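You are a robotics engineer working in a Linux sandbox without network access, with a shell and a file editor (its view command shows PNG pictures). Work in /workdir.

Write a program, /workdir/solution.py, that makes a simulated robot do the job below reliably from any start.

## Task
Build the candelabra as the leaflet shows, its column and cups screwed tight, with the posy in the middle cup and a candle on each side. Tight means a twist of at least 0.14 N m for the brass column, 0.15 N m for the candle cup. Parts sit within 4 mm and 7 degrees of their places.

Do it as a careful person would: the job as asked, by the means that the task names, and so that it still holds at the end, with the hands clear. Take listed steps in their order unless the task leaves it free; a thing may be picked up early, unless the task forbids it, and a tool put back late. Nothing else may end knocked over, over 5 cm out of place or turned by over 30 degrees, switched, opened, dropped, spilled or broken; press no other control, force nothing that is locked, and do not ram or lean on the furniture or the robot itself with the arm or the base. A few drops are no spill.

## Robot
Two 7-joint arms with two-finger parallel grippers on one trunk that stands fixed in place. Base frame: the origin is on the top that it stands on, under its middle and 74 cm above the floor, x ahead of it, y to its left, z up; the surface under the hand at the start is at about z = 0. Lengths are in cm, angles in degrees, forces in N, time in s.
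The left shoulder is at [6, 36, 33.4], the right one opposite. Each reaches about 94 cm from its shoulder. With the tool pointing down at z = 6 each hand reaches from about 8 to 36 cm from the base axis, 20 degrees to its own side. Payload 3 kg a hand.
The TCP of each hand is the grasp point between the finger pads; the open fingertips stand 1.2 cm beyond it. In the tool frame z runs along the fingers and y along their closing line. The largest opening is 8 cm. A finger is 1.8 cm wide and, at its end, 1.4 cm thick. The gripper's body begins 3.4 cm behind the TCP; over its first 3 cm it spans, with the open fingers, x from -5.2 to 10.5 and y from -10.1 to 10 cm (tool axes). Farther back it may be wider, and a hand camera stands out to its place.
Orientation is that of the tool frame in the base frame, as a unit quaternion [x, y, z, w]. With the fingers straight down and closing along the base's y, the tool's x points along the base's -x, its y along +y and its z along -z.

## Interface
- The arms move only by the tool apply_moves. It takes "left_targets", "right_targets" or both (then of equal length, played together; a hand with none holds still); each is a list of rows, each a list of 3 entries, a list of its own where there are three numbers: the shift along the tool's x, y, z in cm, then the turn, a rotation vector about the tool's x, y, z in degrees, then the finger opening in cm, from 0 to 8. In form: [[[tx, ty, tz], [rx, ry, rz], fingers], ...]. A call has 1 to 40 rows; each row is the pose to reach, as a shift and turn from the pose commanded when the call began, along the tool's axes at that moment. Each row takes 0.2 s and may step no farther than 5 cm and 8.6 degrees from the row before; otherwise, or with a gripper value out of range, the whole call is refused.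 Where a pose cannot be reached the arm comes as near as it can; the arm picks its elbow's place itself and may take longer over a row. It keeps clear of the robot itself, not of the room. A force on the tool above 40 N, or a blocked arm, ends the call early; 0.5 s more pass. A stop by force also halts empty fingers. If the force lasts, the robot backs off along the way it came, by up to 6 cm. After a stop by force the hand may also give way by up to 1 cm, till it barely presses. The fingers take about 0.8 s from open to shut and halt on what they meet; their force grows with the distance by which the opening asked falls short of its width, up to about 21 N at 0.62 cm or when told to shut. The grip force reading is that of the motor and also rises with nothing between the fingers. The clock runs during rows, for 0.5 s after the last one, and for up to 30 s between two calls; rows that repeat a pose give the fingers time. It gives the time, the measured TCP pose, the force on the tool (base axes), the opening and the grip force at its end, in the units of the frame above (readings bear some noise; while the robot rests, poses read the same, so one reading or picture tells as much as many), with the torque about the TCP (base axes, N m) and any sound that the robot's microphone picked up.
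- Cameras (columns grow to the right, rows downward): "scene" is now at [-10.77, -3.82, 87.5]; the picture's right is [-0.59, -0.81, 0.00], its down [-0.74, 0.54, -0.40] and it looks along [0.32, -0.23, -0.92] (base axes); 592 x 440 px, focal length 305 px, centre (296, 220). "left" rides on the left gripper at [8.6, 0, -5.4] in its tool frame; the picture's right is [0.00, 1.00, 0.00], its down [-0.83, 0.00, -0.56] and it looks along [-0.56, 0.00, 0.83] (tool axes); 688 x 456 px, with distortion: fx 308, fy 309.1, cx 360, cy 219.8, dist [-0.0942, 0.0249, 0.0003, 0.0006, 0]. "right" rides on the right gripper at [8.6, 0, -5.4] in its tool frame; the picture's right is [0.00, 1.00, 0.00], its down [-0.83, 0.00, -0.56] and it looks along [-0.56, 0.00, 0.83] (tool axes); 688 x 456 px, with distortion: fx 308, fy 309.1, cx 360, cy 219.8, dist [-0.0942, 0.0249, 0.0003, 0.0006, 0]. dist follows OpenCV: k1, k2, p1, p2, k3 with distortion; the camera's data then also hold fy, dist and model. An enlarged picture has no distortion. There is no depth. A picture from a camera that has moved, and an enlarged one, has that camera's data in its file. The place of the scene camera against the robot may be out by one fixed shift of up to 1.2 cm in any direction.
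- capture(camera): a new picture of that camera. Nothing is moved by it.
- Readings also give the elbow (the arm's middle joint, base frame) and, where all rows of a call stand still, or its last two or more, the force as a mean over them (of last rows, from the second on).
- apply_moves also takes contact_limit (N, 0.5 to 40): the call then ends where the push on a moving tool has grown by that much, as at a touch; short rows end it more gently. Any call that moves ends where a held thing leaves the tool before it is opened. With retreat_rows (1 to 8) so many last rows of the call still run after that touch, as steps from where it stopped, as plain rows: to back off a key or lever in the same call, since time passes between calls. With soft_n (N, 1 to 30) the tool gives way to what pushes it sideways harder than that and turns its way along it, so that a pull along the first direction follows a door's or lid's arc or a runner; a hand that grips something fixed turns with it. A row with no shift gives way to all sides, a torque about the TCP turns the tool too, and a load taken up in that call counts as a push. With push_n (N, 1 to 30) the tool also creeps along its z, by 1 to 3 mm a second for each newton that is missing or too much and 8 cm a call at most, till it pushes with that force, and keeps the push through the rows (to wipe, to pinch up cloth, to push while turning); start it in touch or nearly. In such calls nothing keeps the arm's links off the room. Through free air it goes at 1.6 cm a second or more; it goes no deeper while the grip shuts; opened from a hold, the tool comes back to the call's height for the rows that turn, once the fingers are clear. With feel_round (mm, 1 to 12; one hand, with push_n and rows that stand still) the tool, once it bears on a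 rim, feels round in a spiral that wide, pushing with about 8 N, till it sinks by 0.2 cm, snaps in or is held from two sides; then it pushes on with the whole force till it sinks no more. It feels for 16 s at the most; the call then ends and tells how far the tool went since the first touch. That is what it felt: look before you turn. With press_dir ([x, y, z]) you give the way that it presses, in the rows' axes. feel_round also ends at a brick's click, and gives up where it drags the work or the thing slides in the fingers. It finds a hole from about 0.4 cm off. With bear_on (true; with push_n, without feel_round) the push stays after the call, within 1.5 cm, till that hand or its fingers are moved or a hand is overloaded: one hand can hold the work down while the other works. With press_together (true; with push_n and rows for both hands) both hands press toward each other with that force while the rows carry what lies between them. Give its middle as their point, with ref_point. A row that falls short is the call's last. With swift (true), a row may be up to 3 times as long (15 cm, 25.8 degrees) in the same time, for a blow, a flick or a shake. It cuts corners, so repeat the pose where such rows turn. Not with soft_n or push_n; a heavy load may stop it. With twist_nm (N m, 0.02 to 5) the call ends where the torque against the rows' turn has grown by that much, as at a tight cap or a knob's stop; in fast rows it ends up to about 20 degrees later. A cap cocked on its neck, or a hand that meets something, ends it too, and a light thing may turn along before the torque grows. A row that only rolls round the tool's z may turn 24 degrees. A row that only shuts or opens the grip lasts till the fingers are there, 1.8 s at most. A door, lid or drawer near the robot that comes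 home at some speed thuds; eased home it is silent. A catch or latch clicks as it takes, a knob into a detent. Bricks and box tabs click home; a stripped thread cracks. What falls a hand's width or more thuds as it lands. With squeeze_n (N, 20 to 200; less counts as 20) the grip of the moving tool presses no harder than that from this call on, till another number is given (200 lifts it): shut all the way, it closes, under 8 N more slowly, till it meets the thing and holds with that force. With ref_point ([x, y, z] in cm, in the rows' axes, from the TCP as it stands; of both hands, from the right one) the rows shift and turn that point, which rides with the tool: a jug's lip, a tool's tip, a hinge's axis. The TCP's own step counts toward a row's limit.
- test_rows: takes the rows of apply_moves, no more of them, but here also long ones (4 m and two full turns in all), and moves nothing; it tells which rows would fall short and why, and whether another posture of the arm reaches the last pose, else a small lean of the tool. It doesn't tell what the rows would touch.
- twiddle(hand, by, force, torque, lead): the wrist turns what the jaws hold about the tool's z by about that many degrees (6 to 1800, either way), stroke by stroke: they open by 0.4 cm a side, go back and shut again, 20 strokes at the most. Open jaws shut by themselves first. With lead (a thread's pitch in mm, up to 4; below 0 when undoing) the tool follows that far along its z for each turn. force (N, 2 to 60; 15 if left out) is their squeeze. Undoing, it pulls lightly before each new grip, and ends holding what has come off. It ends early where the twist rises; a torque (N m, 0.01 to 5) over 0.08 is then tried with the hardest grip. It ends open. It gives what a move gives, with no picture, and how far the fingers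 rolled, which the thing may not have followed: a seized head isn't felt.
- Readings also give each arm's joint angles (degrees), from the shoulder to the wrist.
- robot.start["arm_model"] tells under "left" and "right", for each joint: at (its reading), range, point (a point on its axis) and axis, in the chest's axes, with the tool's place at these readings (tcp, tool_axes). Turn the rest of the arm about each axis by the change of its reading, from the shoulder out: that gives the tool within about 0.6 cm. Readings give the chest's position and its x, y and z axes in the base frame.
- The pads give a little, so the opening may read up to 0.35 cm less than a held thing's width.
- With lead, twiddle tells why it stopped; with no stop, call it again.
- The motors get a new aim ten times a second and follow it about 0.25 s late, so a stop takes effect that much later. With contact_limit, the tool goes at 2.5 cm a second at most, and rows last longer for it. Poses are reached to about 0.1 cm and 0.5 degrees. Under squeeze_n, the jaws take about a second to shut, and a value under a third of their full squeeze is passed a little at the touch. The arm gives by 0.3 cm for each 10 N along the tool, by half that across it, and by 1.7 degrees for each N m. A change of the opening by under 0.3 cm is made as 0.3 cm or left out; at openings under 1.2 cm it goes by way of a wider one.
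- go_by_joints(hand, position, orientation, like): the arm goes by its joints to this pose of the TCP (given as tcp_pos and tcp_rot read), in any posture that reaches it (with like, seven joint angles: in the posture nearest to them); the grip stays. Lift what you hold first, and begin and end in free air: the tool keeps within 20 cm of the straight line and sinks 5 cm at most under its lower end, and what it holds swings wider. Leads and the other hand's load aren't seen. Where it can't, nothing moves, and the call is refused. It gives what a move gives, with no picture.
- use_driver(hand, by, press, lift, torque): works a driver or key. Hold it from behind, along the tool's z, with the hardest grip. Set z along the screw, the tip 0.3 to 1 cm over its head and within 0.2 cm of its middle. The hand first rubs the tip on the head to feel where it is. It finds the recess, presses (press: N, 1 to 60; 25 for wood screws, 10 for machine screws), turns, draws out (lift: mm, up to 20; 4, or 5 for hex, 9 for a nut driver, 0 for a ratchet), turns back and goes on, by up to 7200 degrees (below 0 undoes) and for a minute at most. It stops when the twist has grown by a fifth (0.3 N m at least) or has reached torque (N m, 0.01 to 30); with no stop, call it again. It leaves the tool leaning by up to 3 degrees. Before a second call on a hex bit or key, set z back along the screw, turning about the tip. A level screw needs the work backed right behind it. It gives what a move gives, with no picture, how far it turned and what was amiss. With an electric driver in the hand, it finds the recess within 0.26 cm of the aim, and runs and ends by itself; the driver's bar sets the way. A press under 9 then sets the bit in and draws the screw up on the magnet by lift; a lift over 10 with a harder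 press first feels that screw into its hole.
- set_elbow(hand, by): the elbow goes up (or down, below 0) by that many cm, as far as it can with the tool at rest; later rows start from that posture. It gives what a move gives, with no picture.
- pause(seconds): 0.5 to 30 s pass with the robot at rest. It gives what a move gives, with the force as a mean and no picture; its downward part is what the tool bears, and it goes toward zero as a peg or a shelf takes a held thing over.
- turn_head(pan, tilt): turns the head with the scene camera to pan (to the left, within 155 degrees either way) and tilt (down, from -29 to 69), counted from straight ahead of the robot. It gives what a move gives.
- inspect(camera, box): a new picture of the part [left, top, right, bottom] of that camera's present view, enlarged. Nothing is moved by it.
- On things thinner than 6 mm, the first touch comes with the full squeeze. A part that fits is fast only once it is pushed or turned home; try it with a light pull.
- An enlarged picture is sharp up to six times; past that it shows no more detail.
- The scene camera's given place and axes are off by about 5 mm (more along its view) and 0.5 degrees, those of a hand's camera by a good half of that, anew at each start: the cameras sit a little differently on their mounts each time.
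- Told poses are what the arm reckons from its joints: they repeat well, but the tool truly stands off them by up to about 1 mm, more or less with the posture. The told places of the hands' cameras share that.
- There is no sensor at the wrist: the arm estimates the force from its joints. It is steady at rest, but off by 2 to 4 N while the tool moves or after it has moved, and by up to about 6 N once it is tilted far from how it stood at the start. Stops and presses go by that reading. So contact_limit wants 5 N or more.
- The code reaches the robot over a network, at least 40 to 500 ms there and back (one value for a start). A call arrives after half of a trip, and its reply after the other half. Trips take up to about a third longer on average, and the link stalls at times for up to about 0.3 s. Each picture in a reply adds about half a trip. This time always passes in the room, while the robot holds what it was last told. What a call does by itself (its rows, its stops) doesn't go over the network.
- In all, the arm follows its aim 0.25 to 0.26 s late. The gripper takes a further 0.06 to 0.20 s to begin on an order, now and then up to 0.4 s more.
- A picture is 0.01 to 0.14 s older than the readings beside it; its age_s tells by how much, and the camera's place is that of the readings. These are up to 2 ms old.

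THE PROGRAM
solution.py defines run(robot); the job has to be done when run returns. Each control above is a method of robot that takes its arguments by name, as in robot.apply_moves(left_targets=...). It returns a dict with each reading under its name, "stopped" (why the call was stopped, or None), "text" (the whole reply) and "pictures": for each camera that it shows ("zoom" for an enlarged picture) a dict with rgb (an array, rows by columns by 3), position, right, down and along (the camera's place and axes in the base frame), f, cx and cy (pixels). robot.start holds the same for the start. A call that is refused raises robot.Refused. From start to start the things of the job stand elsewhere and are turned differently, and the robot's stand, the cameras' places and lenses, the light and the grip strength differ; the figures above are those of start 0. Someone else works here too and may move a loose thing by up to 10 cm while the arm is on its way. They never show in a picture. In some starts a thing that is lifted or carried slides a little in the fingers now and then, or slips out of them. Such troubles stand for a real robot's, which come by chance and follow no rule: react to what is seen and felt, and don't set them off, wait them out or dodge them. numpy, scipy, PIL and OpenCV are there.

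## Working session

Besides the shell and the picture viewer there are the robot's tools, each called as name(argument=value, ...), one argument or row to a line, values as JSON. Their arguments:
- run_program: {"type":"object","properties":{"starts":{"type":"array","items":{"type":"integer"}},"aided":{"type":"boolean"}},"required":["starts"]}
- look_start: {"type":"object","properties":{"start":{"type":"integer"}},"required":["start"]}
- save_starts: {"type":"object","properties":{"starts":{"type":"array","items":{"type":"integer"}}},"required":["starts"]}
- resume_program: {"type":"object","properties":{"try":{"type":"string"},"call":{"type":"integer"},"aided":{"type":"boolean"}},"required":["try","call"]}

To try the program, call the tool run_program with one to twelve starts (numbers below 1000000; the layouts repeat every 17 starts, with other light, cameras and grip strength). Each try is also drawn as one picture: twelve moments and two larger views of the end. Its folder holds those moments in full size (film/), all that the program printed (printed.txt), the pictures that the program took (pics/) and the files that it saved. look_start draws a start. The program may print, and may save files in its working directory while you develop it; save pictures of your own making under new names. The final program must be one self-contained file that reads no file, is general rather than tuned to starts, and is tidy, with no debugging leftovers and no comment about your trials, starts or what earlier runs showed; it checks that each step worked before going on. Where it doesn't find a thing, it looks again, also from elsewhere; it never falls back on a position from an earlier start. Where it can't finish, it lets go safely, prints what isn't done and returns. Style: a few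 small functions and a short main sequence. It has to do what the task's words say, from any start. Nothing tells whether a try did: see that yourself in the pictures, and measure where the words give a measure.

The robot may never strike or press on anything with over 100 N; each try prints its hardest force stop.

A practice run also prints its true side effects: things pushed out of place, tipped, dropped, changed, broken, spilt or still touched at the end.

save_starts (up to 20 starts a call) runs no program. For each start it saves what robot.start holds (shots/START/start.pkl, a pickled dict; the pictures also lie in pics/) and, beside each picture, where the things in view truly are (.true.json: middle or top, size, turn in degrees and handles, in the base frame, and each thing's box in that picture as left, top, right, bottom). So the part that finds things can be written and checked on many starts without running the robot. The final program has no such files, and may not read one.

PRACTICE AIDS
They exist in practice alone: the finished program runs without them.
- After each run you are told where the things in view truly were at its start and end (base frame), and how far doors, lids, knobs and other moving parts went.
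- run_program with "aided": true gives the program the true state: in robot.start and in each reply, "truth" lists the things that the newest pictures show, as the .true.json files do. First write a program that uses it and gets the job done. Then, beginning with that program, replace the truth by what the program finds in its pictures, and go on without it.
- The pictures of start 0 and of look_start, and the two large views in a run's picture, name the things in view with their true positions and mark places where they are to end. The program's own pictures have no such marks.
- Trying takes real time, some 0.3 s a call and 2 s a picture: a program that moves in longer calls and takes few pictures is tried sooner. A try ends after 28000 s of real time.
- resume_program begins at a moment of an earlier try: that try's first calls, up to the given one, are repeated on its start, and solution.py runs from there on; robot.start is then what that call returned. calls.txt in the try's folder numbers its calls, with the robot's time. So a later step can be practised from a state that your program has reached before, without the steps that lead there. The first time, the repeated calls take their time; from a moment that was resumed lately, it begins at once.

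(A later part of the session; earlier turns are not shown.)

```bash
cd /workdir && ls -la --time-style=full-iso runs/035_start*/trace.txt runs/035_start*/film.png && dev/log 035_start12 150 | grep -v stroke
```

```text
-rw-r--r-- 1 agent agent 1431746 1970-01-01 00:00:00.000000000 +0000 runs/035_start0/film.png
-rw-r--r-- 1 agent agent   20424 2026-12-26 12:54:53.764922658 +0000 runs/035_start0/trace.txt
-rw-r--r-- 1 agent agent 1298975 1970-01-01 00:00:00.000000000 +0000 runs/035_start12/film.png
-rw-r--r-- 1 agent agent   18629 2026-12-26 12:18:38.509322845 +0000 runs/035_start12/trace.txt
-rw-r--r-- 1 agent agent 1376026 1970-01-01 00:00:00.000000000 +0000 runs/035_start13/film.png
-rw-r--r-- 1 agent agent   20082 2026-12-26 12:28:28.383431676 +0000 runs/035_start13/trace.txt
-rw-r--r-- 1 agent agent 1318818 1970-01-01 00:00:00.000000000 +0000 runs/035_start3/film.png
-rw-r--r-- 1 agent agent   17724 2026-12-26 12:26:24.175268831 +0000 runs/035_start3/trace.txt
-rw-r--r-- 1 agent agent 1434101 1970-01-01 00:00:00.000000000 +0000 runs/035_start7/film.png
-rw-r--r-- 1 agent agent   18660 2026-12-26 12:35:23.598426431 +0000 runs/035_start7/trace.txt
-rw-r--r-- 1 agent agent 1313210 1970-01-01 00:00:00.000000000 +0000 runs/035_start9/film.png
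-rw-r--r-- 1 agent agent    4761 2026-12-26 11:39:51.160911107 +0000 runs/035_start9/trace.txt
[    2]   left mount [-0.1  -0.2   0.55  0.11 -0.1  -0.05] 0.86
[    4]   right mount [0.1  0.14 0.57 0.03 0.06 0.15] 0.83
[   63]   survey 63.0 [('foot', 22.1, -3.3, 1.6, 0), ('branch', 40.9, -12.1, 3.5, 0), ('dish', 30.9, 26.8, 2.1, 0), ('dish', 23.8, 26.3, 2.1, 0), ('di
[   63]   site [22.1 -3.3] 150 stays 12
[   63] MOVE column [11.4 10.7  1.4] right lean -52 z5.9 -> ('station', array([14.9, 13.5,  6.5])) cost 11.7 cpu 69
[  101]   look column [11.52 10.78  1.4 ] moved [ 0.1   0.12 -0.02] 175.5deg q 0.73 x 0.82 err [ 0.02 -0.02 -0.  ]
[  101] MOVE column [11.5 10.8  1.4] right lean 120 z2.8 -> ('station', array([ 33.4, -35.1,   2.1])) cost 1.5 cpu 78
[  112]   look column [11.5  10.73  1.4 ] moved [-0.02 -0.05  0.01] 0.3deg q 0.83 x 0.90 err [-0.   -0.07  0.  ]
[  117]   gap 2.17 2.6
[  122]   refused right [ 65.   2. -11. 144.  76.  12.  26.] [ 66. -24. -37. 154. 103.  -9.  14.] [ 90. -38.  -0. 135.  -0.  92. -45.] go_by_joints wa
[  126]   refused right [ 54. -22. -25. 157.  91.  -5.  29.] [ 63. -49. -57. 164. 129. -31.   4.] [ 90. -38.  -0. 135.  -0.  92. -45.] go_by_joints wa
[  132]   load column [ 33.95 -34.56   3.65] moved [-0.05 -0.06 -0.07] 0.9deg q 0.99 x 2.17 err [-0.15 -0.16 -0.05]
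[  136]   lowered -0.07 [-0.5  3.  -2.2] row 7 (right hand): touch
[  138] MOVE column [ 34.  -34.5   1.4] right lean -52 z5.9 -> ('station', array([14.9, 13.5,  6.5])) cost 11.7 cpu 85
[  150]   look column [ 34.2  -34.58   1.43] moved [ 0.2  -0.08  0.01] 0.8deg q 0.91 x 0.91 err [-0.   -0.08  0.03]
[  156]   gap 2.55 2.6
[  164]   load column [14.34 13.5   5.76] moved [-0.16 -0.   -0.04] 0.6deg q 0.99 x 2.51 err [ 0.04 -0.1  -0.04]
[  168]   lowered -0.04 [ 0.2 -0.6  0.2] row 9 (right hand): touch
[  170] MOVE column [14.5 13.5  3.5] right lean 0 z6.0 -> 0.0 cost 5.0 cpu 88
[  178]   look column [14.48 13.52  3.54] moved [-0.02  0.02  0.04] 0.0deg q 0.91 x 0.76 err [-0.02 -0.08  0.04]
[  183]   gap 2.51 2.6
[  192]   support foot [22.17 -3.11  1.72] moved [0.05 0.19 0.02] 0.0deg q 0.71 x 0.00 err [-0.03 -0.01  0.02]
[  192]   tip [ 0.01 -0.    0.01] 0.79
[  192]   load column [22.19 -3.26 10.03] moved [ 0.01  0.03 -0.07] 0.3deg q 0.97 x 2.51 err [-0.01 -0.06  0.03]
[  197]   lowered -0.03 [-1.   0.2 -5.1] row 10 (right hand): touch
[  200]   sight foot [22.09 -3.09  1.65] moved [-0.09  0.02 -0.07] 0.2deg q 0.87 x 0.97 err [-0.11  0.01 -0.05]
[  200]   on stud [ 0.03 -0.03  0.52] [-0.05  0.    0.44]
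[  201]   sight column [22.22 -3.14  6.58] moved [ 0.04 -0.03  0.18] 0.2deg q 0.94 x 0.84 err [ 0.02 -0.04 -0.02]
[  342] MOVE branch [ 40.9 -12.1   3.5] right lean 15 z4.3 -> 0.0 cost 5.5 cpu 91
[  349]   look branch [ 41.01 -11.91   3.46] moved [ 0.08  0.15 -0.04] 0.0deg q 0.92 x 0.93 err [ 0.01 -0.11 -0.04]
[  354]   gap 1.79 1.8
[  364]   support column [22.09 -3.12  6.15] moved [-0.02 -0.05  0.05] 0.2deg q 0.91 x 0.00 err [-0.01 -0.02  0.05]
[  364]   load branch [18.1  -3.08 15.  ] moved [-0.01 -0.01 -0.03] 0.4deg q 0.92 x 1.79 err [-0.1   0.02 -0.  ]
[  373]   lowered -0.13 [-0.7  0.5 -2.2] row 29 (right hand): touch
[  376]   sight branch [22.14 -3.09 10.93] moved [ 0.06  0.03 -0.15] 0.3deg q 0.95 x 0.88 err [ 0.04  0.01 -0.07]
[  376] MOVE dish [23.8 26.3  2.1] right lean -15 z1.0 -> 0.0 cost 5.5 cpu 97
[  391]   look dish [23.9  26.31  2.11] moved [ 0.05  0.05 -0.03] 0.0deg q 0.74 x 0.86 err [ 0.1  -0.09 -0.09]
[  398]   gap 5.11 5.2
[  412]   support seat [21.96 -3.15 10.94] moved [-0.19 -0.07 -0.09] 2.4deg q 0.53 x 0.00 
[  412]   load dish [22.12 -3.15 18.16] moved [-0.04 -0.07  0.01] 0.6deg q 0.72 x 5.11 err [-0.08 -0.05 -0.04]
[  419]   lowered 0.03 [ 0.2  1.4 -0.2] row 18 (right hand): touch
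[  422]   sight dish [22.18 -3.01 14.06] moved [ 0.08  0.09 -0.  ] 0.2deg q 0.79 x 0.94 err [-0.02 -0.01 -0.04]
[  422] MOVE dish [37.8 27.2  2.1] right lean -15 z1.0 -> -8.8 cost 5.4 cpu 103
[  431]   look dish [37.88 27.24  2.14] moved [ 0.05  0.09 -0.  ] 0.0deg q 0.77 x 0.94 err [ 0.08  0.04 -0.06]
[  438]   gap 5.02 5.2
[  449]   support seat [29.72 -7.45 10.98] moved [-0.08 -0.05 -0.05] 1.5deg q 0.61 x 0.00 
[  449]   load dish [29.74 -7.48 18.14] moved [-0.06 -0.07 -0.01] 0.4deg q 0.74 x 5.02 err [-0.06 -0.08  0.04]
[  457]   lowered -0.2 [ 1.7 -1.1  1.3] None
[  459]   sight dish [29.75 -7.53 13.9 ] moved [-0.06 -0.06 -0.2 ] 1.3deg q 0.64 x 0.95 err [-0.15 -0.13 -0.1 ]
[  459] MOVE dish [30.9 26.8  2.1] right lean -15 z1.0 -> 8.8 cost 5.3 cpu 109
[  474]   look dish [30.86 26.74  2.15] moved [-0.03 -0.02  0.02] 0.0deg q 0.83 x 0.91 err [ 0.06 -0.06 -0.05]
[  481]   gap 5.11 5.2
[  497]   support seat [14.51  1.18 10.96] moved [-0.13 -0.34 -0.07] 0.4deg q 0.67 x 0.00 
[  497]   load dish [14.61  1.41 18.11] moved [-0.02 -0.1  -0.04] 0.7deg q 0.76 x 5.07 err [ 0.01 -0.09  0.01]
[  504]   lowered -0.19 [-0.7  0.7 -0.4] row 18 (right hand): touch
[  506]   sight dish [14.45  1.14 13.96] moved [-0.03 -0.03 -0.13] 1.1deg q 0.66 x 0.94 err [-0.15 -0.06 -0.14]
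[  506] MOVE cup [28.4  7.9  1.7] left lean 0 z2.5 -> -8.8 cost 4.8 cpu 118
[  530]   look cup [28.32  7.84  1.69] moved [-0.04 -0.01  0.  ] 0.0deg q 0.00 x 0.00 err [-8.78  1.74 -0.01]
Setback: the cup is not where it was seen
[  581]   there dish 0.0 0.93
[  581]   there dish -8.8 0.92
[  581]   there dish 8.8 0.9
[  581]   survey 581.0 [('cup', 38.3, 20.2, 2.5, 0), ('cup', 24.3, 19.4, 2.5, 0), ('cup', 37.1, 6.0, 1.7, 0), ('candle', 26.4, -20.4, 6.8, 0), ('candl
[  581] MOVE cup [24.3 19.4  2.5] right lean 0 z2.5 -> -8.8 cost 4.9 cpu 138
[  610]   look cup [24.24 19.54  2.49] moved [-0.05  0.1  -0.02] 0.0deg q 1.00 x 0.76 err [-0.06 -0.06 -0.01]
[  617]   gap 2.81 2.9
[  628]   support dish [29.84 -7.49 14.09] moved [ 0.21  0.14 -0.06] 0.5deg q 0.78 x 0.00 err [ 0.04  0.01 -0.01]
[  628]   tip [-0.03 -0.01 -0.02] 0.87
[  628]   load cup [29.63 -7.64 19.53] moved [-0.   -0.01 -0.02] 0.3deg q 0.94 x 2.81 err [0.03 0.06 0.03]
[  633]   lowered -0.0 [1.  0.9 0.1] None
[  636]   sight dish [29.84 -7.49 13.92] moved [ 0.04  0.   -0.15] 1.4deg q 0.97 x 0.85 err [-0.06  0.01 -0.08]
[  636]   on stud [ 0.02 -0.03  0.35] [0.   0.   0.19]
[  638]   sight cup [29.81 -7.48 15.66] moved [ 0.    0.   -0.01] 0.5deg q 0.95 x 0.79 err [-0.09  0.02 -0.14]
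[  765] MOVE cup [37.1  6.   1.7] right lean 0 z2.5 -> 8.8 cost 5.0 cpu 146
[  775]   look cup [37.18  6.03  1.71] moved [0.1  0.06 0.01] 0.0deg q 0.87 x 0.79 err [ 0.08 -0.07  0.01]
[  781]   gap 2.87 2.9
[  800]   support dish [15.55  2.28 14.53] moved [0.45 0.04 0.38] 2.0deg q 0.77 x 0.00 err [-0.05 -0.02  0.03]
[  800]   tip [-0.04  0.09 -0.  ] 0.89
[  800]   load cup [15.04  2.19 19.52] moved [-0.06 -0.05 -0.03] 0.1deg q 0.95 x 2.87 err [-0.06 -0.01  0.02]
[  805]   lowered -0.11 [ 0.1  1.7 -0.4] None
[  808]   sight dish [15.5   2.37 14.28] moved [-0.02  0.02 -0.25] 1.3deg q 0.69 x 0.84 err [ 0.   -0.03 -0.02]
[  808]   on stud [ 0.02 -0.01  0.44] [0.   0.   0.19]
[  809]   sight cup [15.4   2.52 15.89] moved [-0.12  0.16 -0.24] 0.5deg q 0.98 x 0.76 err [-0.    0.02 -0.01]
[ 1014] MOVE cup [38.3 20.2  2.5] right lean 0 z2.5 -> 0.0 cost 8.3 cpu 155
[ 1027]   look cup [38.29 20.41  2.47] moved [ 0.04  0.17 -0.04] 0.0deg q 0.98 x 0.74 err [ 0.09 -0.09 -0.03]
[ 1033]   gap 2.83 2.9
[ 1051]   sight cup [23.15  5.65 15.5 ] moved [ 0.02  0.11 -0.05] 0.3deg q 0.92 x 0.79 err [ 0.05  0.05 -0.  ]
[ 1061]   support dish [22.14 -3.12 14.11] moved [ 0.12  0.08 -0.04] 0.4deg q 0.90 x 0.00 err [ 0.04 -0.02  0.01]
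[ 1061]   tip [-0.04 -0.02 -0.01] 0.95
[ 1061]   load cup [22.01 -3.13 19.53] moved [-0.01  0.07 -0.02] 0.2deg q 0.94 x 2.81 err [ 0.01 -0.03  0.03]
[ 1066]   lowered 0.0 [ 1.2 -0.9  3.4] None
[ 1069]   sight dish [22.14 -3.09 14.08] moved [ 0.04  0.04 -0.02] 0.5deg q 0.83 x 0.91 err [-0.06  0.01 -0.02]
[ 1069]   on stud [ 0.04 -0.02  0.4 ] [-0.01  0.02  0.38]
[ 1071]   sight cup [22.09 -3.13 15.88] moved [-0.01  0.01  0.18] 0.3deg q 0.95 x 0.77 err [-0.01 -0.03 -0.02]
[ 1182] MOVE posy [ 21.3 -36.2   1.9] left lean -85 z3.9 -> 0.0 cost 10.0 cpu 159
[ 1201]   refused left [-64.  47.  -1.  75.   0.  74.  57.] [-60.  58. -23.  70.  15.  59. 109.] [ -2. -38.   0. 135.   0.  92. -45.] go_by_joints was
[ 1206]   look posy [ 21.41 -35.91   1.93] moved [ 0.07  0.31 -0.01] 0.9deg q 1.00 x 1.00 err [0.01 0.09 0.03]
[ 1210]   gap 1.98 2.1
[ 1211]   refused right [ -2. -38.   0. 135.   0.  92. -45.] [-46. -38.   0. 135.   0.  92. -45.] [-57.  64. -28.  70.  24.  56. 106.] go_by_joints wa
[ 1214]   refused right [-23. -40. -17. 135.  -9.  93. -34.] [-90. -38.   0. 135.   0.  92. -45.] [-57.  64. -28.  70.  24.  56. 106.] go_by_joints wa
[ 1226]   support cup [22.16 -3.07 15.49] moved [ 0.05 -0.   -0.06] 0.4deg q 0.89 x 0.00 err [ 0.06  0.03 -0.01]
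[ 1226]   load posy [22.12 -3.07 23.93] moved [ 0.01 -0.    0.08] 0.5deg q 0.86 x 1.96 err [0.02 0.03 0.13]
[ 1234]   lowered -0.0 [-0.2  2.6  0.7] row 30 (left hand): touch
[ 1237]   sight posy [21.97 -3.05 19.78] moved [-0.2   0.02 -0.01] 6.2deg q 0.54 x 0.73 err [-0.23  0.05  0.18]
[ 1237] MOVE candle [ 26.4 -20.4   6.8] left lean -40 z9.6 -> -8.8 cost 4.7 cpu 165
[ 1248]   look candle [ 26.4  -20.48   6.8 ] moved [-0.02 -0.11 -0.  ] 0.0deg q 0.62 x 0.82 err [-0.2   0.02 -0.3 ]
[ 1253]   gap 2.03 2.1
[ 1258]   support cup [ 20.9  -11.78  15.5 ] moved [ 0.42 -0.33 -0.05] 0.8deg q 0.92 x 0.00 err [-0.1   0.02 -0.  ]
[ 1258]   load candle [ 20.63 -15.5   25.22] moved [ 0.14 -0.05  0.07] 0.1deg q 0.88 x 2.03 err [ 0.03 -0.   -0.18]
[ 1266]   lowered -0.22 [ 0.4 -1.1  2.6] None
[ 1270]   sight candle [ 20.9  -11.84  21.48] moved [-0.02 -0.04  0.38] 0.3deg q 0.66 x 0.84 err [-0.   -0.04  0.38]
[ 1270] MOVE candle [ 19.8 -19.1   6.8] left lean -40 z9.6 -> 8.8 cost 5.2 cpu 167
[ 1273]   look candle [ 19.66 -18.95   6.87] moved [-0.1   0.1   0.07] 0.0deg q 0.57 x 0.86 err [-0.24  0.15 -0.23]
[ 1279]   gap 2.03 2.1
[ 1289]   support cup [22.31  5.08 14.58] moved [ 0.03 -0.98 -0.97] 4.4deg q 0.45 x 0.00 err [-1.09 -0.52 -0.92]
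[ 1289]   load candle [22.53 10.07 25.17] moved [0.25 0.02 0.02] 0.2deg q 0.89 x 2.03 err [-0.07 -0.03 -0.13]
[ 1294]   lowered 2.78 [ 0.6 -1.1  1.2] row 3 (left hand): touch
[ 1295]   lowered 2.78 [ 0.4 -1.   0.7] row 3 (left hand): touch
[ 1312]   felt [-0.05 -0.02  2.63] None
[ 1316]   support cup [22.15  5.75 15.71] moved [-0.37 -0.28  0.16] 0.2deg q 0.84 x 0.00 err [0.05 0.05 0.21]
[ 1316]   load candle [22.25 10.01 25.38] moved [-0.29 -0.06  0.21] 3.4deg q 0.92 x 2.01 err [-0.05  0.01  0.08]
[ 1324]   lowered -0.27 [0.6 1.6 2.2] None
[ 1327]   sight candle [22.09  5.72 21.6 ] moved [-0.06 -0.03  0.29] 0.3deg q 0.71 x 0.85 err [-0.01  0.02  0.5 ]
[ 1376]   there posy 0.0 0.61
[ 1376]   there candle -8.8 0.77
[ 1376]   there candle 8.8 0.81
[ 1376]   survey 1376.4 []
The candelabra is built.
```

View /workdir/runs/035_start12/film.png

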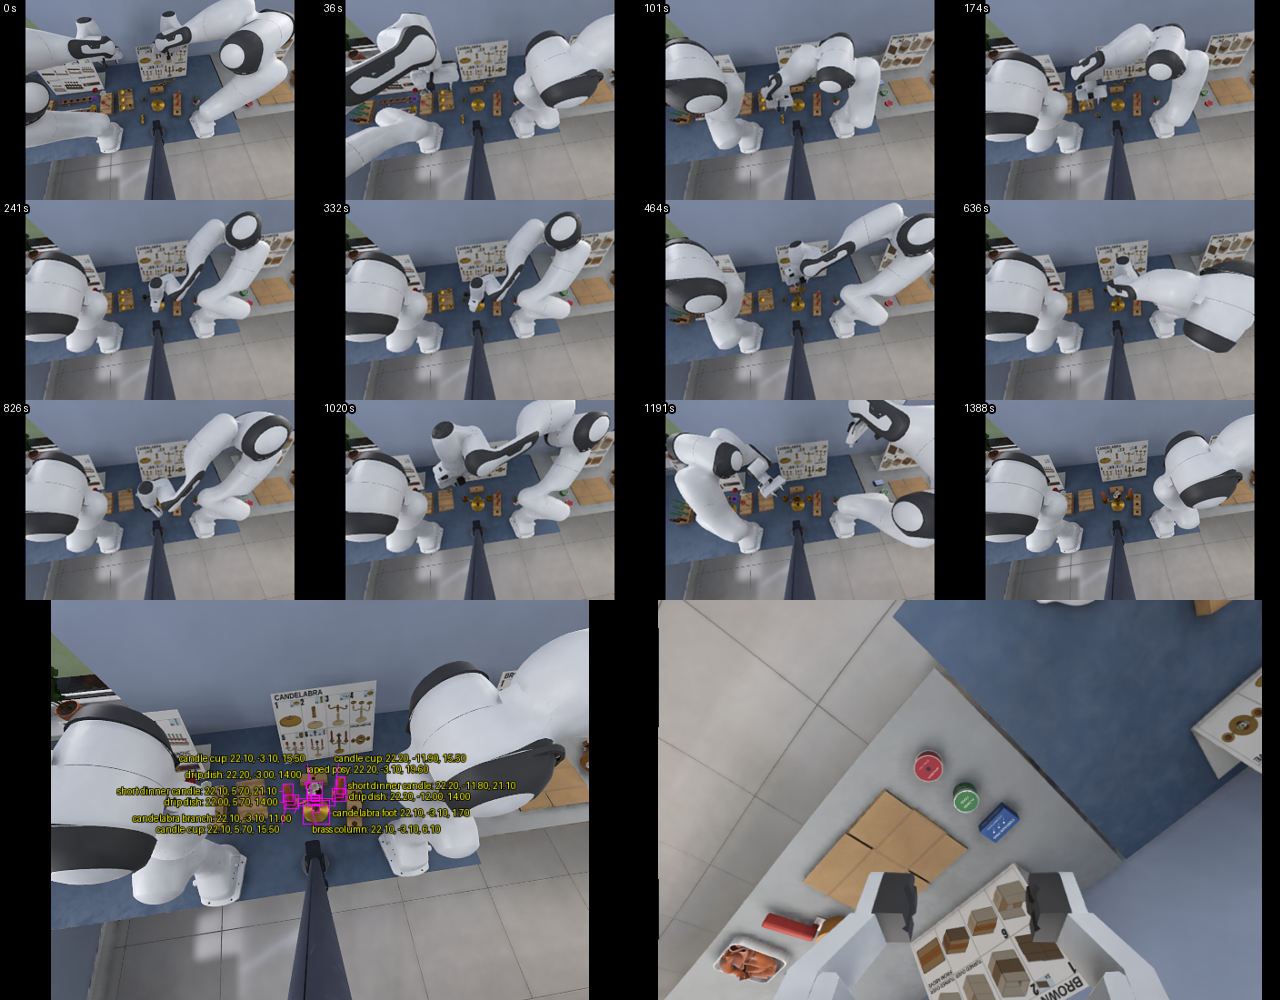

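```bash
cd /workdir && dev/log 035_start13 170 | awk '/stroke/{printf "%s/%s ", $4=="stroke"?$5:($3=="stroke"?$4:$3), $4=="stroke"?$7:($3=="stroke"?$6:$5); s=1; next} {if(s){print ""; s=0}; print}' | cut -c1-400
```

```text
[    1]   left mount [ 0.01  0.22  0.34  0.04 -0.14  0.09] 0.92
[    3]   right mount [-0.07  0.22 -0.34 -0.04  0.02  0.03] 0.88
[   59]   survey 59.0 [('foot', 24.8, -2.2, 1.6, 0), ('branch', 41.6, 0.8, 1.3, 92), ('dish', 35.7, 32.3, 2.1, 0), ('dish', 28.7, 32.4, 2.1, 0), ('dish', 21.7, 32.4, 2.1,
[   59]   site [24.8 -2.2] 30 stays 12
[   59] MOVE column [23.7 13.6  1.4] left lean -52 z5.9 -> ('station', array([16.3, 13.3,  6.5])) cost 11.3 cpu 89
[  100]   look column [23.77 13.82  1.42] moved [0.07 0.2  0.  ] 175.2deg q 0.89 x 0.85 err [0.07 0.12 0.02]
[  100] MOVE column [23.8 13.8  1.4] right lean 75 z5.9 -> ('station', array([ 16.2, -13.4,   6.3])) cost 11.3 cpu 97
[  128]   look column [23.75 13.65  1.42] moved [-0.01 -0.17  0.  ] 0.3deg q 0.87 x 0.76 err [ 0.05 -0.05  0.02]
[  134]   gap 2.55 2.6
[  146]   load column [ 16.02 -13.49   5.84] moved [0.02 0.01 0.04] 1.0deg q 0.86 x 2.58 err [0.02 0.01 0.04]
[  150]   lowered 0.05 [-1.6  0.6  0.5] row 7 (right hand): touch
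[  152] MOVE column [ 16.  -13.5   3.5] left lean 0 z6.0 -> 0.0 cost 4.5 cpu 101
[  174]   look column [ 15.98 -13.35   3.5 ] moved [-0.02  0.15  0.  ] 0.0deg q 0.90 x 0.72 err [-0.02  0.15  0.  ]
[  179]   gap 2.58 2.6
[  187]   support foot [24.86 -2.09  1.63] moved [ 0.02  0.12 -0.07] 0.1deg q 0.84 x 0.00 err [ 0.06  0.01 -0.07]
[  187]   tip [-0.01  0.01 -0.  ] 0.76
[  187]   load column [24.9  -2.19 10.1 ] moved [ 0.05  0.02 -0.  ] 0.4deg q 0.94 x 2.58 err [-0.    0.11 -0.  ]
[  191]   lowered 0.04 [-0.3  0.8 -1.3] row 9 (left hand): touch
[  194]   sight foot [24.9  -2.05  1.64] moved [0.05 0.03 0.01] 0.0deg q 0.94 x 0.97 err [ 0.1   0.05 -0.06]
[  194]   on stud [-0.   -0.01  0.5 ] [0.05 0.03 0.51]
[  196]   sight column [24.83 -2.04  6.58] moved [-0.02  0.04  0.28] 0.1deg q 0.95 x 0.82 err [ 0.03  0.06 -0.02]
90/-0.01 90/-0.02 90/0.04 90/-0.07 90/0.03 90/-0.01 90/0.03 90/-0.01 90/0.05 90/0.03 90/0.01 90/0.01 79/0.02 15/0.05 90/-0.01 76/-0.16 14/0.23 15/0.05 25/-0.05 14/0.16 3/-0.04 15/0.17 1/-0.07 14/0.2 14/0.24 14/0.24 
[  363] MOVE branch [41.6  0.8  1.3] right lean -90 z2.5 -> ('station', array([25.7, 14.2,  1.8])) cost 15.3 cpu 106
[  381]   look branch [41.59  0.87  1.28] moved [-0.    0.04  0.01] 0.1deg q 0.77 x 0.89 err [ 0.09 -0.03 -0.02]
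[  388]   gap 2.52 2.5
[  399]   load branch [25.07 13.57  3.61] moved [0.07 0.07 0.03] 1.3deg q 0.87 x 2.52 err [0.07 0.07 0.11]
[  403]   lowered 0.11 [ 1.1  0.6 -3.8] row 8 (right hand): touch
[  404]   lowered 0.11 [ 1.2  0.7 -4.1] row 4 (right hand): touch
[  407] MOVE branch [25.  13.5  1.3] right lean -65 z6.0 -> 0.0 cost 8.8 cpu 109
[  412]   look branch [24.92 13.4   1.28] moved [-0.08 -0.1  -0.  ] 0.1deg q 0.78 x 0.85 err [ 0.02 -0.   -0.02]
[  418]   gap 2.35 2.4
[  436]   support column [24.81 -2.22  6.12] moved [ 0.05 -0.08  0.02] 0.0deg q 0.85 x 0.00 err [ 0.01 -0.02  0.02]
[  436]   load branch [24.67 -2.   14.96] moved [-0.08  0.15 -0.06] 2.0deg q 0.66 x 2.32 err [ 0.07 -0.1  -0.04]
[  441]   lowered 2.01 [-1.8  1.7  1. ] row 9 (right hand): touch
[  442]   lowered 2.01 [-1.7  0.8  1.2] row 4 (right hand): touch
[  455]   felt [ 0.11  0.08 -0.21] row 2 (right hand): it sank and bears again, or is held from two sides
[  457]   sight branch [24.86 -2.43 10.92] moved [ 0.05 -0.21 -0.12] 0.9deg q 0.64 x 0.82 err [ 0.06 -0.23 -0.08]
[  457] MOVE dish [35.7 32.3  2.1] left lean 15 z1.0 -> 0.0 cost 5.1 cpu 118
[  498]   look dish [35.64 32.57  2.19] moved [-0.1   0.23  0.05] 0.0deg q 0.95 x 0.91 err [-0.06  0.07 -0.01]
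[  505]   gap 5.1 5.2
[  520]   support seat [24.74 -2.19 10.8 ] moved [-0.07  0.23 -0.23] 2.3deg q 0.62 x 0.00 
[  520]   load dish [24.87 -6.46 18.11] moved [ 0.06 -0.04 -0.04] 0.6deg q 0.82 x 5.10 err [ 0.07  0.04 -0.09]
[  527]   lowered 0.11 [ 0.8 -2.  -0.8] row 17 (left hand): touch
[  528]   lowered 0.11 [ 1.3 -1.6 -1. ] row 5 (left hand): touch
[  531]   sight dish [24.86 -2.22 14.06] moved [-0.01 -0.05  0.14] 0.4deg q 0.98 x 0.93 err [-0.04  0.08 -0.04]
[  531] MOVE dish [28.7 32.4  2.1] left lean 35 z0.9 -> -8.8 cost 5.7 cpu 125
[  539]   look dish [28.66 32.55  2.16] moved [-0.04  0.18  0.02] 0.0deg q 0.99 x 0.95 err [-0.04  0.05 -0.04]
[  545]   gap 4.96 5.2
[  548]   refused left [-55.   7.  11. 138.   0.  69.  -4.] [-55.   2. -14. 113. -13.  98. -22.] [-93. -38.   2. 135.   1.  92. -46.] go_by_joints was refused: it found n
[  557]   support seat [17.42 -6.84 10.95] moved [ 0.18 -0.21 -0.08] 0.4deg q 0.81 x 0.00 
[  557]   load dish [ 17.26 -10.62  18.  ] moved [ 0.02  0.   -0.15] 2.0deg q 0.96 x 4.96 err [0.06 0.08 0.  ]
[  564]   lowered -0.21 [-0.1 -3.7  2.2] None
[  566]   sight dish [17.43 -6.92 14.  ] moved [-0.01 -0.09 -0.07] 0.1deg q 0.98 x 0.94 err [ 0.03 -0.02  0.  ]
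[  566] MOVE dish [21.7 32.4  2.1] left lean 45 z0.9 -> 8.8 cost 6.0 cpu 131
[  576]   look dish [21.61 32.59  2.21] moved [-0.05  0.2   0.07] 0.0deg q 0.98 x 0.94 err [-0.09  0.09  0.01]
[  582]   gap 4.96 5.2
[  591]   support seat [32.19  2.55 10.82] moved [-0.11  0.07 -0.2 ] 0.2deg q 0.76 x 0.00 
[  591]   load dish [36.35  2.51 18.07] moved [ 0.05  0.03 -0.08] 0.6deg q 0.94 x 4.96 err [-0.05  0.11 -0.03]
[  598]   lowered -0.13 [ 2.1 -1.2  2.7] None
[  600]   sight dish [32.16  2.42 14.06] moved [-0.03 -0.12  0.11] 0.5deg q 0.98 x 0.95 err [-0.04  0.02 -0.04]
[  600] MOVE cup [39.8 21.8  1.7] left lean 0 z2.5 -> -8.8 cost 4.7 cpu 136
[  609]   look cup [39.72 21.97  1.71] moved [-0.06  0.14  0.02] 0.0deg q 0.94 x 0.70 err [-0.08  0.07  0.01]
[  615]   gap 2.86 2.9
[  629]   support dish [17.47 -6.8  14.1 ] moved [ 0.04  0.13 -0.05] 0.4deg q 0.68 x 0.00 err [ 0.07  0.1  -0.  ]
[  629]   tip [-0.1  -0.01 -0.01] 0.76
[  629]   load cup [17.46 -6.95 19.54] moved [ 0.03 -0.01 -0.01] 0.2deg q 0.97 x 2.86 err [ 0.06  0.05 -0.06]
[  634]   lowered -0.05 [-1.6 -2.8  1.6] None
[  637]   sight dish [17.47 -6.8  13.92] moved [ 0.1   0.   -0.17] 1.2deg q 0.97 x 0.79 err [ 0.07  0.1  -0.08]
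[  637]   on stud [-0.    0.1   0.36] [-0.   -0.    0.19]
[  638]   sight cup [17.37 -6.81 15.69] moved [ 0. -0. -0.] 0.6deg q 0.96 x 0.86 err [ 0.07  0.09 -0.11]
90/-0.02 90/0.06 90/-0.03 90/0.1 90/0.01 90/0.01 90/-0.07 90/0.04 90/-0.05 90/0.08 90/0.07 90/-0.14 90/0.03 90/0.04 90/0.07 40/-0.07 14/0.36 14/0.37 14/0.16 15/0.11 14/-0.21 14/0.15 2/-0.16 14/0.1 71/-0.04 15/0.0 
[  792]   sight cup [15.14 -4.03 16.13] moved [-0.91 -0.41  0.72] 3.8deg q 0.23 x 0.11 err [-0.36 -3.03  1.13]
Setback: the cup is not in its place
[  847]   there dish 0.0 0.93
[  847]   there dish 8.8 0.95
[  847]   survey 847.4 [('cup', 7.4, 22.3, 1.7, 0), ('cup', 34.8, 16.6, 1.7, 0), ('candle', 30.7, -20.4, 6.8, 0), ('candle', 37.5, -19.4, 6.8, 0), ('posy', 6.0, -17.4, 1.
[  847] MOVE cup [34.8 16.6  1.7] right lean 0 z2.5 -> 8.8 cost 4.8 cpu 154
[  867]   look cup [34.83 16.79  1.69] moved [ 0.04  0.22 -0.  ] 0.0deg q 0.96 x 0.79 err [ 0.03  0.09 -0.01]
[  873]   gap 2.83 2.9
[  884]   support dish [32.68 -4.82 14.66] moved [-0.34  0.13  0.51] 2.5deg q 0.72 x 0.00 err [-0.02 -0.02  0.06]
[  884]   tip [ 0.11  0.03 -0.01] 0.89
[  884]   load cup [33.06 -5.03 19.56] moved [ 0.05 -0.07  0.01] 0.3deg q 0.99 x 2.83 err [ 0.06 -0.03  0.06]
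[  888]   lowered -0.12 [0.7 0.5 0. ] None
[  891]   sight dish [32.82 -4.8  14.41] moved [ 0.04 -0.01 -0.23] 1.4deg q 0.83 x 0.86 err [-0.08  0.    0.01]
[  891]   on stud [-0.   -0.04  0.42] [0.   0.   0.19]
[  893]   sight cup [33.13 -4.84 15.89] moved [ 0.36 -0.05 -0.36] 0.4deg q 0.96 x 0.76 err [ 0.03 -0.04 -0.01]
90/-0.02 90/0.01 90/0.02 90/-0.02 90/-0.01 90/-0.06 90/0.02 90/0.04 90/0.04 90/-0.03 90/0.0 90/0.02 90/0.01 90/-0.01 90/0.08 20/-0.11 14/0.25 14/0.07 6/-0.2 14/0.16 62/0.01 
[ 1015]   sight cup [32.13 -6.98 15.06] moved [-0.71 -1.6  -0.3 ] 4.4deg q 0.41 x 0.84 err [ 0.23  0.72 -0.44]
15/-0.04 
[ 1022]   sight cup [31.26 -7.52 14.42] moved [-0.86 -0.54 -0.64] 1.5deg q 0.39 x 0.78 err [-0.54  2.08 -1.08]
90/0.06 
[ 1030]   sight cup [31.55 -8.77 13.86] moved [ 0.29 -1.26 -0.57] 5.5deg q 0.35 x 0.81 err [ 1.55  1.23 -1.24]
6/-0.16 
[ 1037]   sight cup [30.52 -8.77 14.04] moved [-1.03  0.01  0.19] 2.2deg q 0.29 x 0.48 err [-5.28 -0.07 -0.26]
Setback: the cup is not in its place
[ 1087]   there dish 0.0 0.94
[ 1087]   survey 1086.6 [('cup', 7.4, 22.5, 1.7, 0), ('candle', 30.8, -20.2, 6.8, 0), ('candle', 37.6, -19.2, 6.8, 0), ('posy', 6.1, -16.8, 1.9, 78)]
[ 1087] MOVE cup [ 7.4 22.5  1.7] right lean -30 z2.3 -> ('station', array([ 29.8, -34.5,   3.1])) cost 17.0 cpu 182
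[ 1117]   look cup [ 7.28 22.13  1.67] moved [-0.08 -0.38 -0.02] 0.0deg q 0.90 x 0.74 err [-0.02 -0.07 -0.03]
[ 1122]   gap 2.86 2.9
[ 1137]   load cup [ 29.47 -34.5    4.08] moved [-0.03 -0.    0.08] 0.0deg q 0.89 x 2.83 err [-0.03 -0.   -0.02]
[ 1141]   lowered 0.04 [-0.4  1.  -0.2] row 8 (right hand): touch
[ 1144] MOVE cup [ 29.5 -34.5   1.7] left lean 0 z2.5 -> 0.0 cost 8.7 cpu 191
[ 1169]   look cup [ 29.59 -34.37   1.65] moved [ 0.09  0.13 -0.05] 0.0deg q 0.90 x 0.68 err [-0.01  0.13 -0.05]
[ 1175]   gap 2.83 2.9
[ 1191]   sight cup [33.73 -7.35 15.41] moved [ 1.24  0.41 -0.14] 1.5deg q 0.70 x 0.91 err [ 0.03  0.05 -0.09]
[ 1202]   support dish [27.32 -1.17 13.99] moved [ 0.75  0.08 -0.16] 0.4deg q 0.85 x 0.00 err [ 0.02  0.03 -0.11]
[ 1202]   tip [ 0.07 -0.07 -0.02] 0.9
[ 1202]   load cup [26.66 -1.24 19.51] moved [ 0.08  0.   -0.04] 0.5deg q 0.96 x 2.83 err [ 0.06  0.06 -0.09]
[ 1206]   lowered 0.1 [ 0.2 -0.7 -1.1] row 9 (left hand): touch
[ 1208]   lowered 0.1 [ 0.  -0.8 -0.1] row 3 (left hand): touch
[ 1211]   sight dish [27.37 -1.19 14.06] moved [-0.03  0.05  0.08] 1.0deg q 0.94 x 0.82 err [ 0.07  0.01 -0.04]
[ 1211]   on stud [-0.1   0.02  0.36] [ 0.03 -0.03  0.44]
[ 1212]   sight cup [27.45 -1.23 15.84] moved [0.06 0.   0.26] 0.3deg q 1.00 x 0.90 err [ 0.05  0.07 -0.06]
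90/-0.02 90/0.01 90/0.02 90/-0.02 90/0.01 90/-0.03 90/0.07 90/0.03 91/-0.03 90/0.01 90/-0.02 90/-0.05 90/-0.06 90/-0.04 90/0.12 4/-0.1 14/0.28 14/0.19 14/0.15 14/0.2 15/0.19 
[ 1339] MOVE posy [  6.1 -16.8   1.9] left lean 75 z3.9 -> 0.0 cost 6.2 cpu 200
[ 1350]   look posy [  6.1  -16.94   1.94] moved [-0.01 -0.18  0.  ] 0.8deg q 0.93 x 1.00 err [0.1  0.16 0.04]
[ 1355]   gap 1.96 2.1
[ 1373]   support cup [27.45 -1.25 15.63] moved [ 0.02 -0.11  0.08] 0.6deg q 0.96 x 0.00 err [ 0.05 -0.05  0.13]
[ 1373]   load posy [23.05  6.54 22.76] moved [-0.39 -0.32 -1.09] 7.7deg q 0.60 x 1.96 err [-0.45 -0.26 -0.94]
[ 1380]   lowered 1.14 [-1.3 -2.5 -3.1] row 18 (left hand): touch
[ 1381]   lowered 1.14 [-1.2 -2.7 -3. ] row 4 (left hand): touch
[ 1388]   felt [-0.36 -0.13 -1.16] row 2 (left hand): it sank and bears again, or is held from two sides
[ 1390]   sight posy [27.89 -0.95 19.17] moved [ 0.43  0.28 -0.76] 4.3deg q 0.57 x 1.00 err [ 0.39  0.35 -0.43]
[ 1390] MOVE candle [ 37.6 -19.2   6.8] right lean 40 z9.6 -> -8.8 cost 4.8 cpu 208
[ 1406]   look candle [ 37.55 -19.15   6.7 ] moved [-0.09  0.01 -0.1 ] 0.0deg q 0.50 x 0.96 err [-0.15 -0.05 -0.4 ]
[ 1411]   gap 2.02 2.1
[ 1419]   support cup [21.38  5.11 15.56] moved [-0.25 -0.49  0.01] 0.4deg q 0.89 x 0.00 err [0.08 0.01 0.06]
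[ 1419]   load candle [21.41  9.41 25.02] moved [-0.22 -0.19 -0.13] 2.1deg q 0.63 x 1.96 err [-0.19 -0.19  1.62]
[ 1426]   lowered 0.98 [-1.6  1.3  1.3] row 21 (right hand): touch
[ 1428]   lowered 0.98 [-2.6  1.5  1.1] row 4 (right hand): touch
[ 1445]   felt [0.4  0.11 0.68] None
[ 1449]   support cup [22.56  3.85 15.9 ] moved [ 1.32 -1.38  0.35] 0.9deg q 0.14 x 0.00 err [3.26 1.55 0.4 ]
Setback: the cup is not where it was seen
[ 1507]   there posy 0.0 1.0
[ 1507]   survey 1507.2 [('candle', 31.3, -19.0, 6.8, 0)]
[ 1507] MOVE candle [ 37.6 -19.2   6.7] right lean 40 z9.6 -> -8.8 cost 7.9 cpu 218
[ 1523]   support cup [19.45  3.09 14.96] moved [ 0.23  1.02 -0.59] 5.9deg q 0.65 x 0.00 err [ 0.15 -0.01 -0.14]
[ 1523]   load candle [18.77  5.04 25.03] moved [-0.35 -0.76  0.01] 8.9deg q 0.47 x 1.96 err [-0.13 -0.16  2.03]
[ 1533]   lowered -0.28 [-0.4  1.3  1. ] None
      >> apply_moves heard: thud
[ 1536]   sight candle [18.93  2.2  21.47] moved [-0.37 -0.98  0.91] 6.2deg q 0.19 x 0.00 err [ 6.03 -1.6  20.37]
Setback: the candle is not in its place
[ 1585]   there posy 0.0 0.88
[ 1585]   there candle -8.8 0.01
[ 1585]   survey 1585.0 [('candle', 11.9, 3.4, 1.0, 90), ('candle', 31.4, -19.2, 6.8, 0)]
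[ 1585] MOVE candle [ 31.4 -19.2   6.8] right lean 40 z9.6 -> -8.8 cost 4.7 cpu 232
[ 1601]   look candle [ 31.52 -19.04   6.89] moved [0.14 0.14 0.07] 0.0deg q 0.52 x 0.97 err [ 0.02  0.06 -0.21]
[ 1607]   gap 2.02 2.1
[ 1614]   support cup [19.04 -3.69 15.52] moved [ 0.06 -0.16 -0.03] 1.5deg q 0.97 x 0.00 err [0.14 0.01 0.02]
[ 1614]   load candle [19.01  0.51 25.25] moved [0.03 0.04 0.1 ] 1.0deg q 0.83 x 2.02 err [ 0.11  0.11 -0.15]
[ 1622]   lowered -0.12 [-1.5  0.8  1.3] row 30 (right hand): touch
[ 1625]   sight candle [19.   -3.67 21.56] moved [-0.02 -0.01  0.44] 0.0deg q 0.96 x 0.96 err [-0.    0.03  0.36]
[ 1625] MOVE candle [11.9  3.4  1. ] left lean 100 z7.5 -> ('station', array([20. , 12.5,  2. ])) cost 16.2 cpu 238
[ 1651]   look candle [11.76  3.54  1.03] moved [-0.13  0.1   0.03] 0.5deg q 0.80 x 0.83 err [-1.14 -0.26 -0.07]
[ 1657]   gap 1.99 2.1
Setback: no clear way for the left arm
Setback: no clear way for the left arm
[ 1658] MOVE candle [11.8  3.5  1. ] left lean 100 z7.5 -> ('station', array([20. , 12.5,  2. ])) cost 8.5 cpu 306
The hands could not be cleared: no clear way for the left arm
Not done: a candle is not in place; a cup was not felt to get tight; a cup was not felt to get tight
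```

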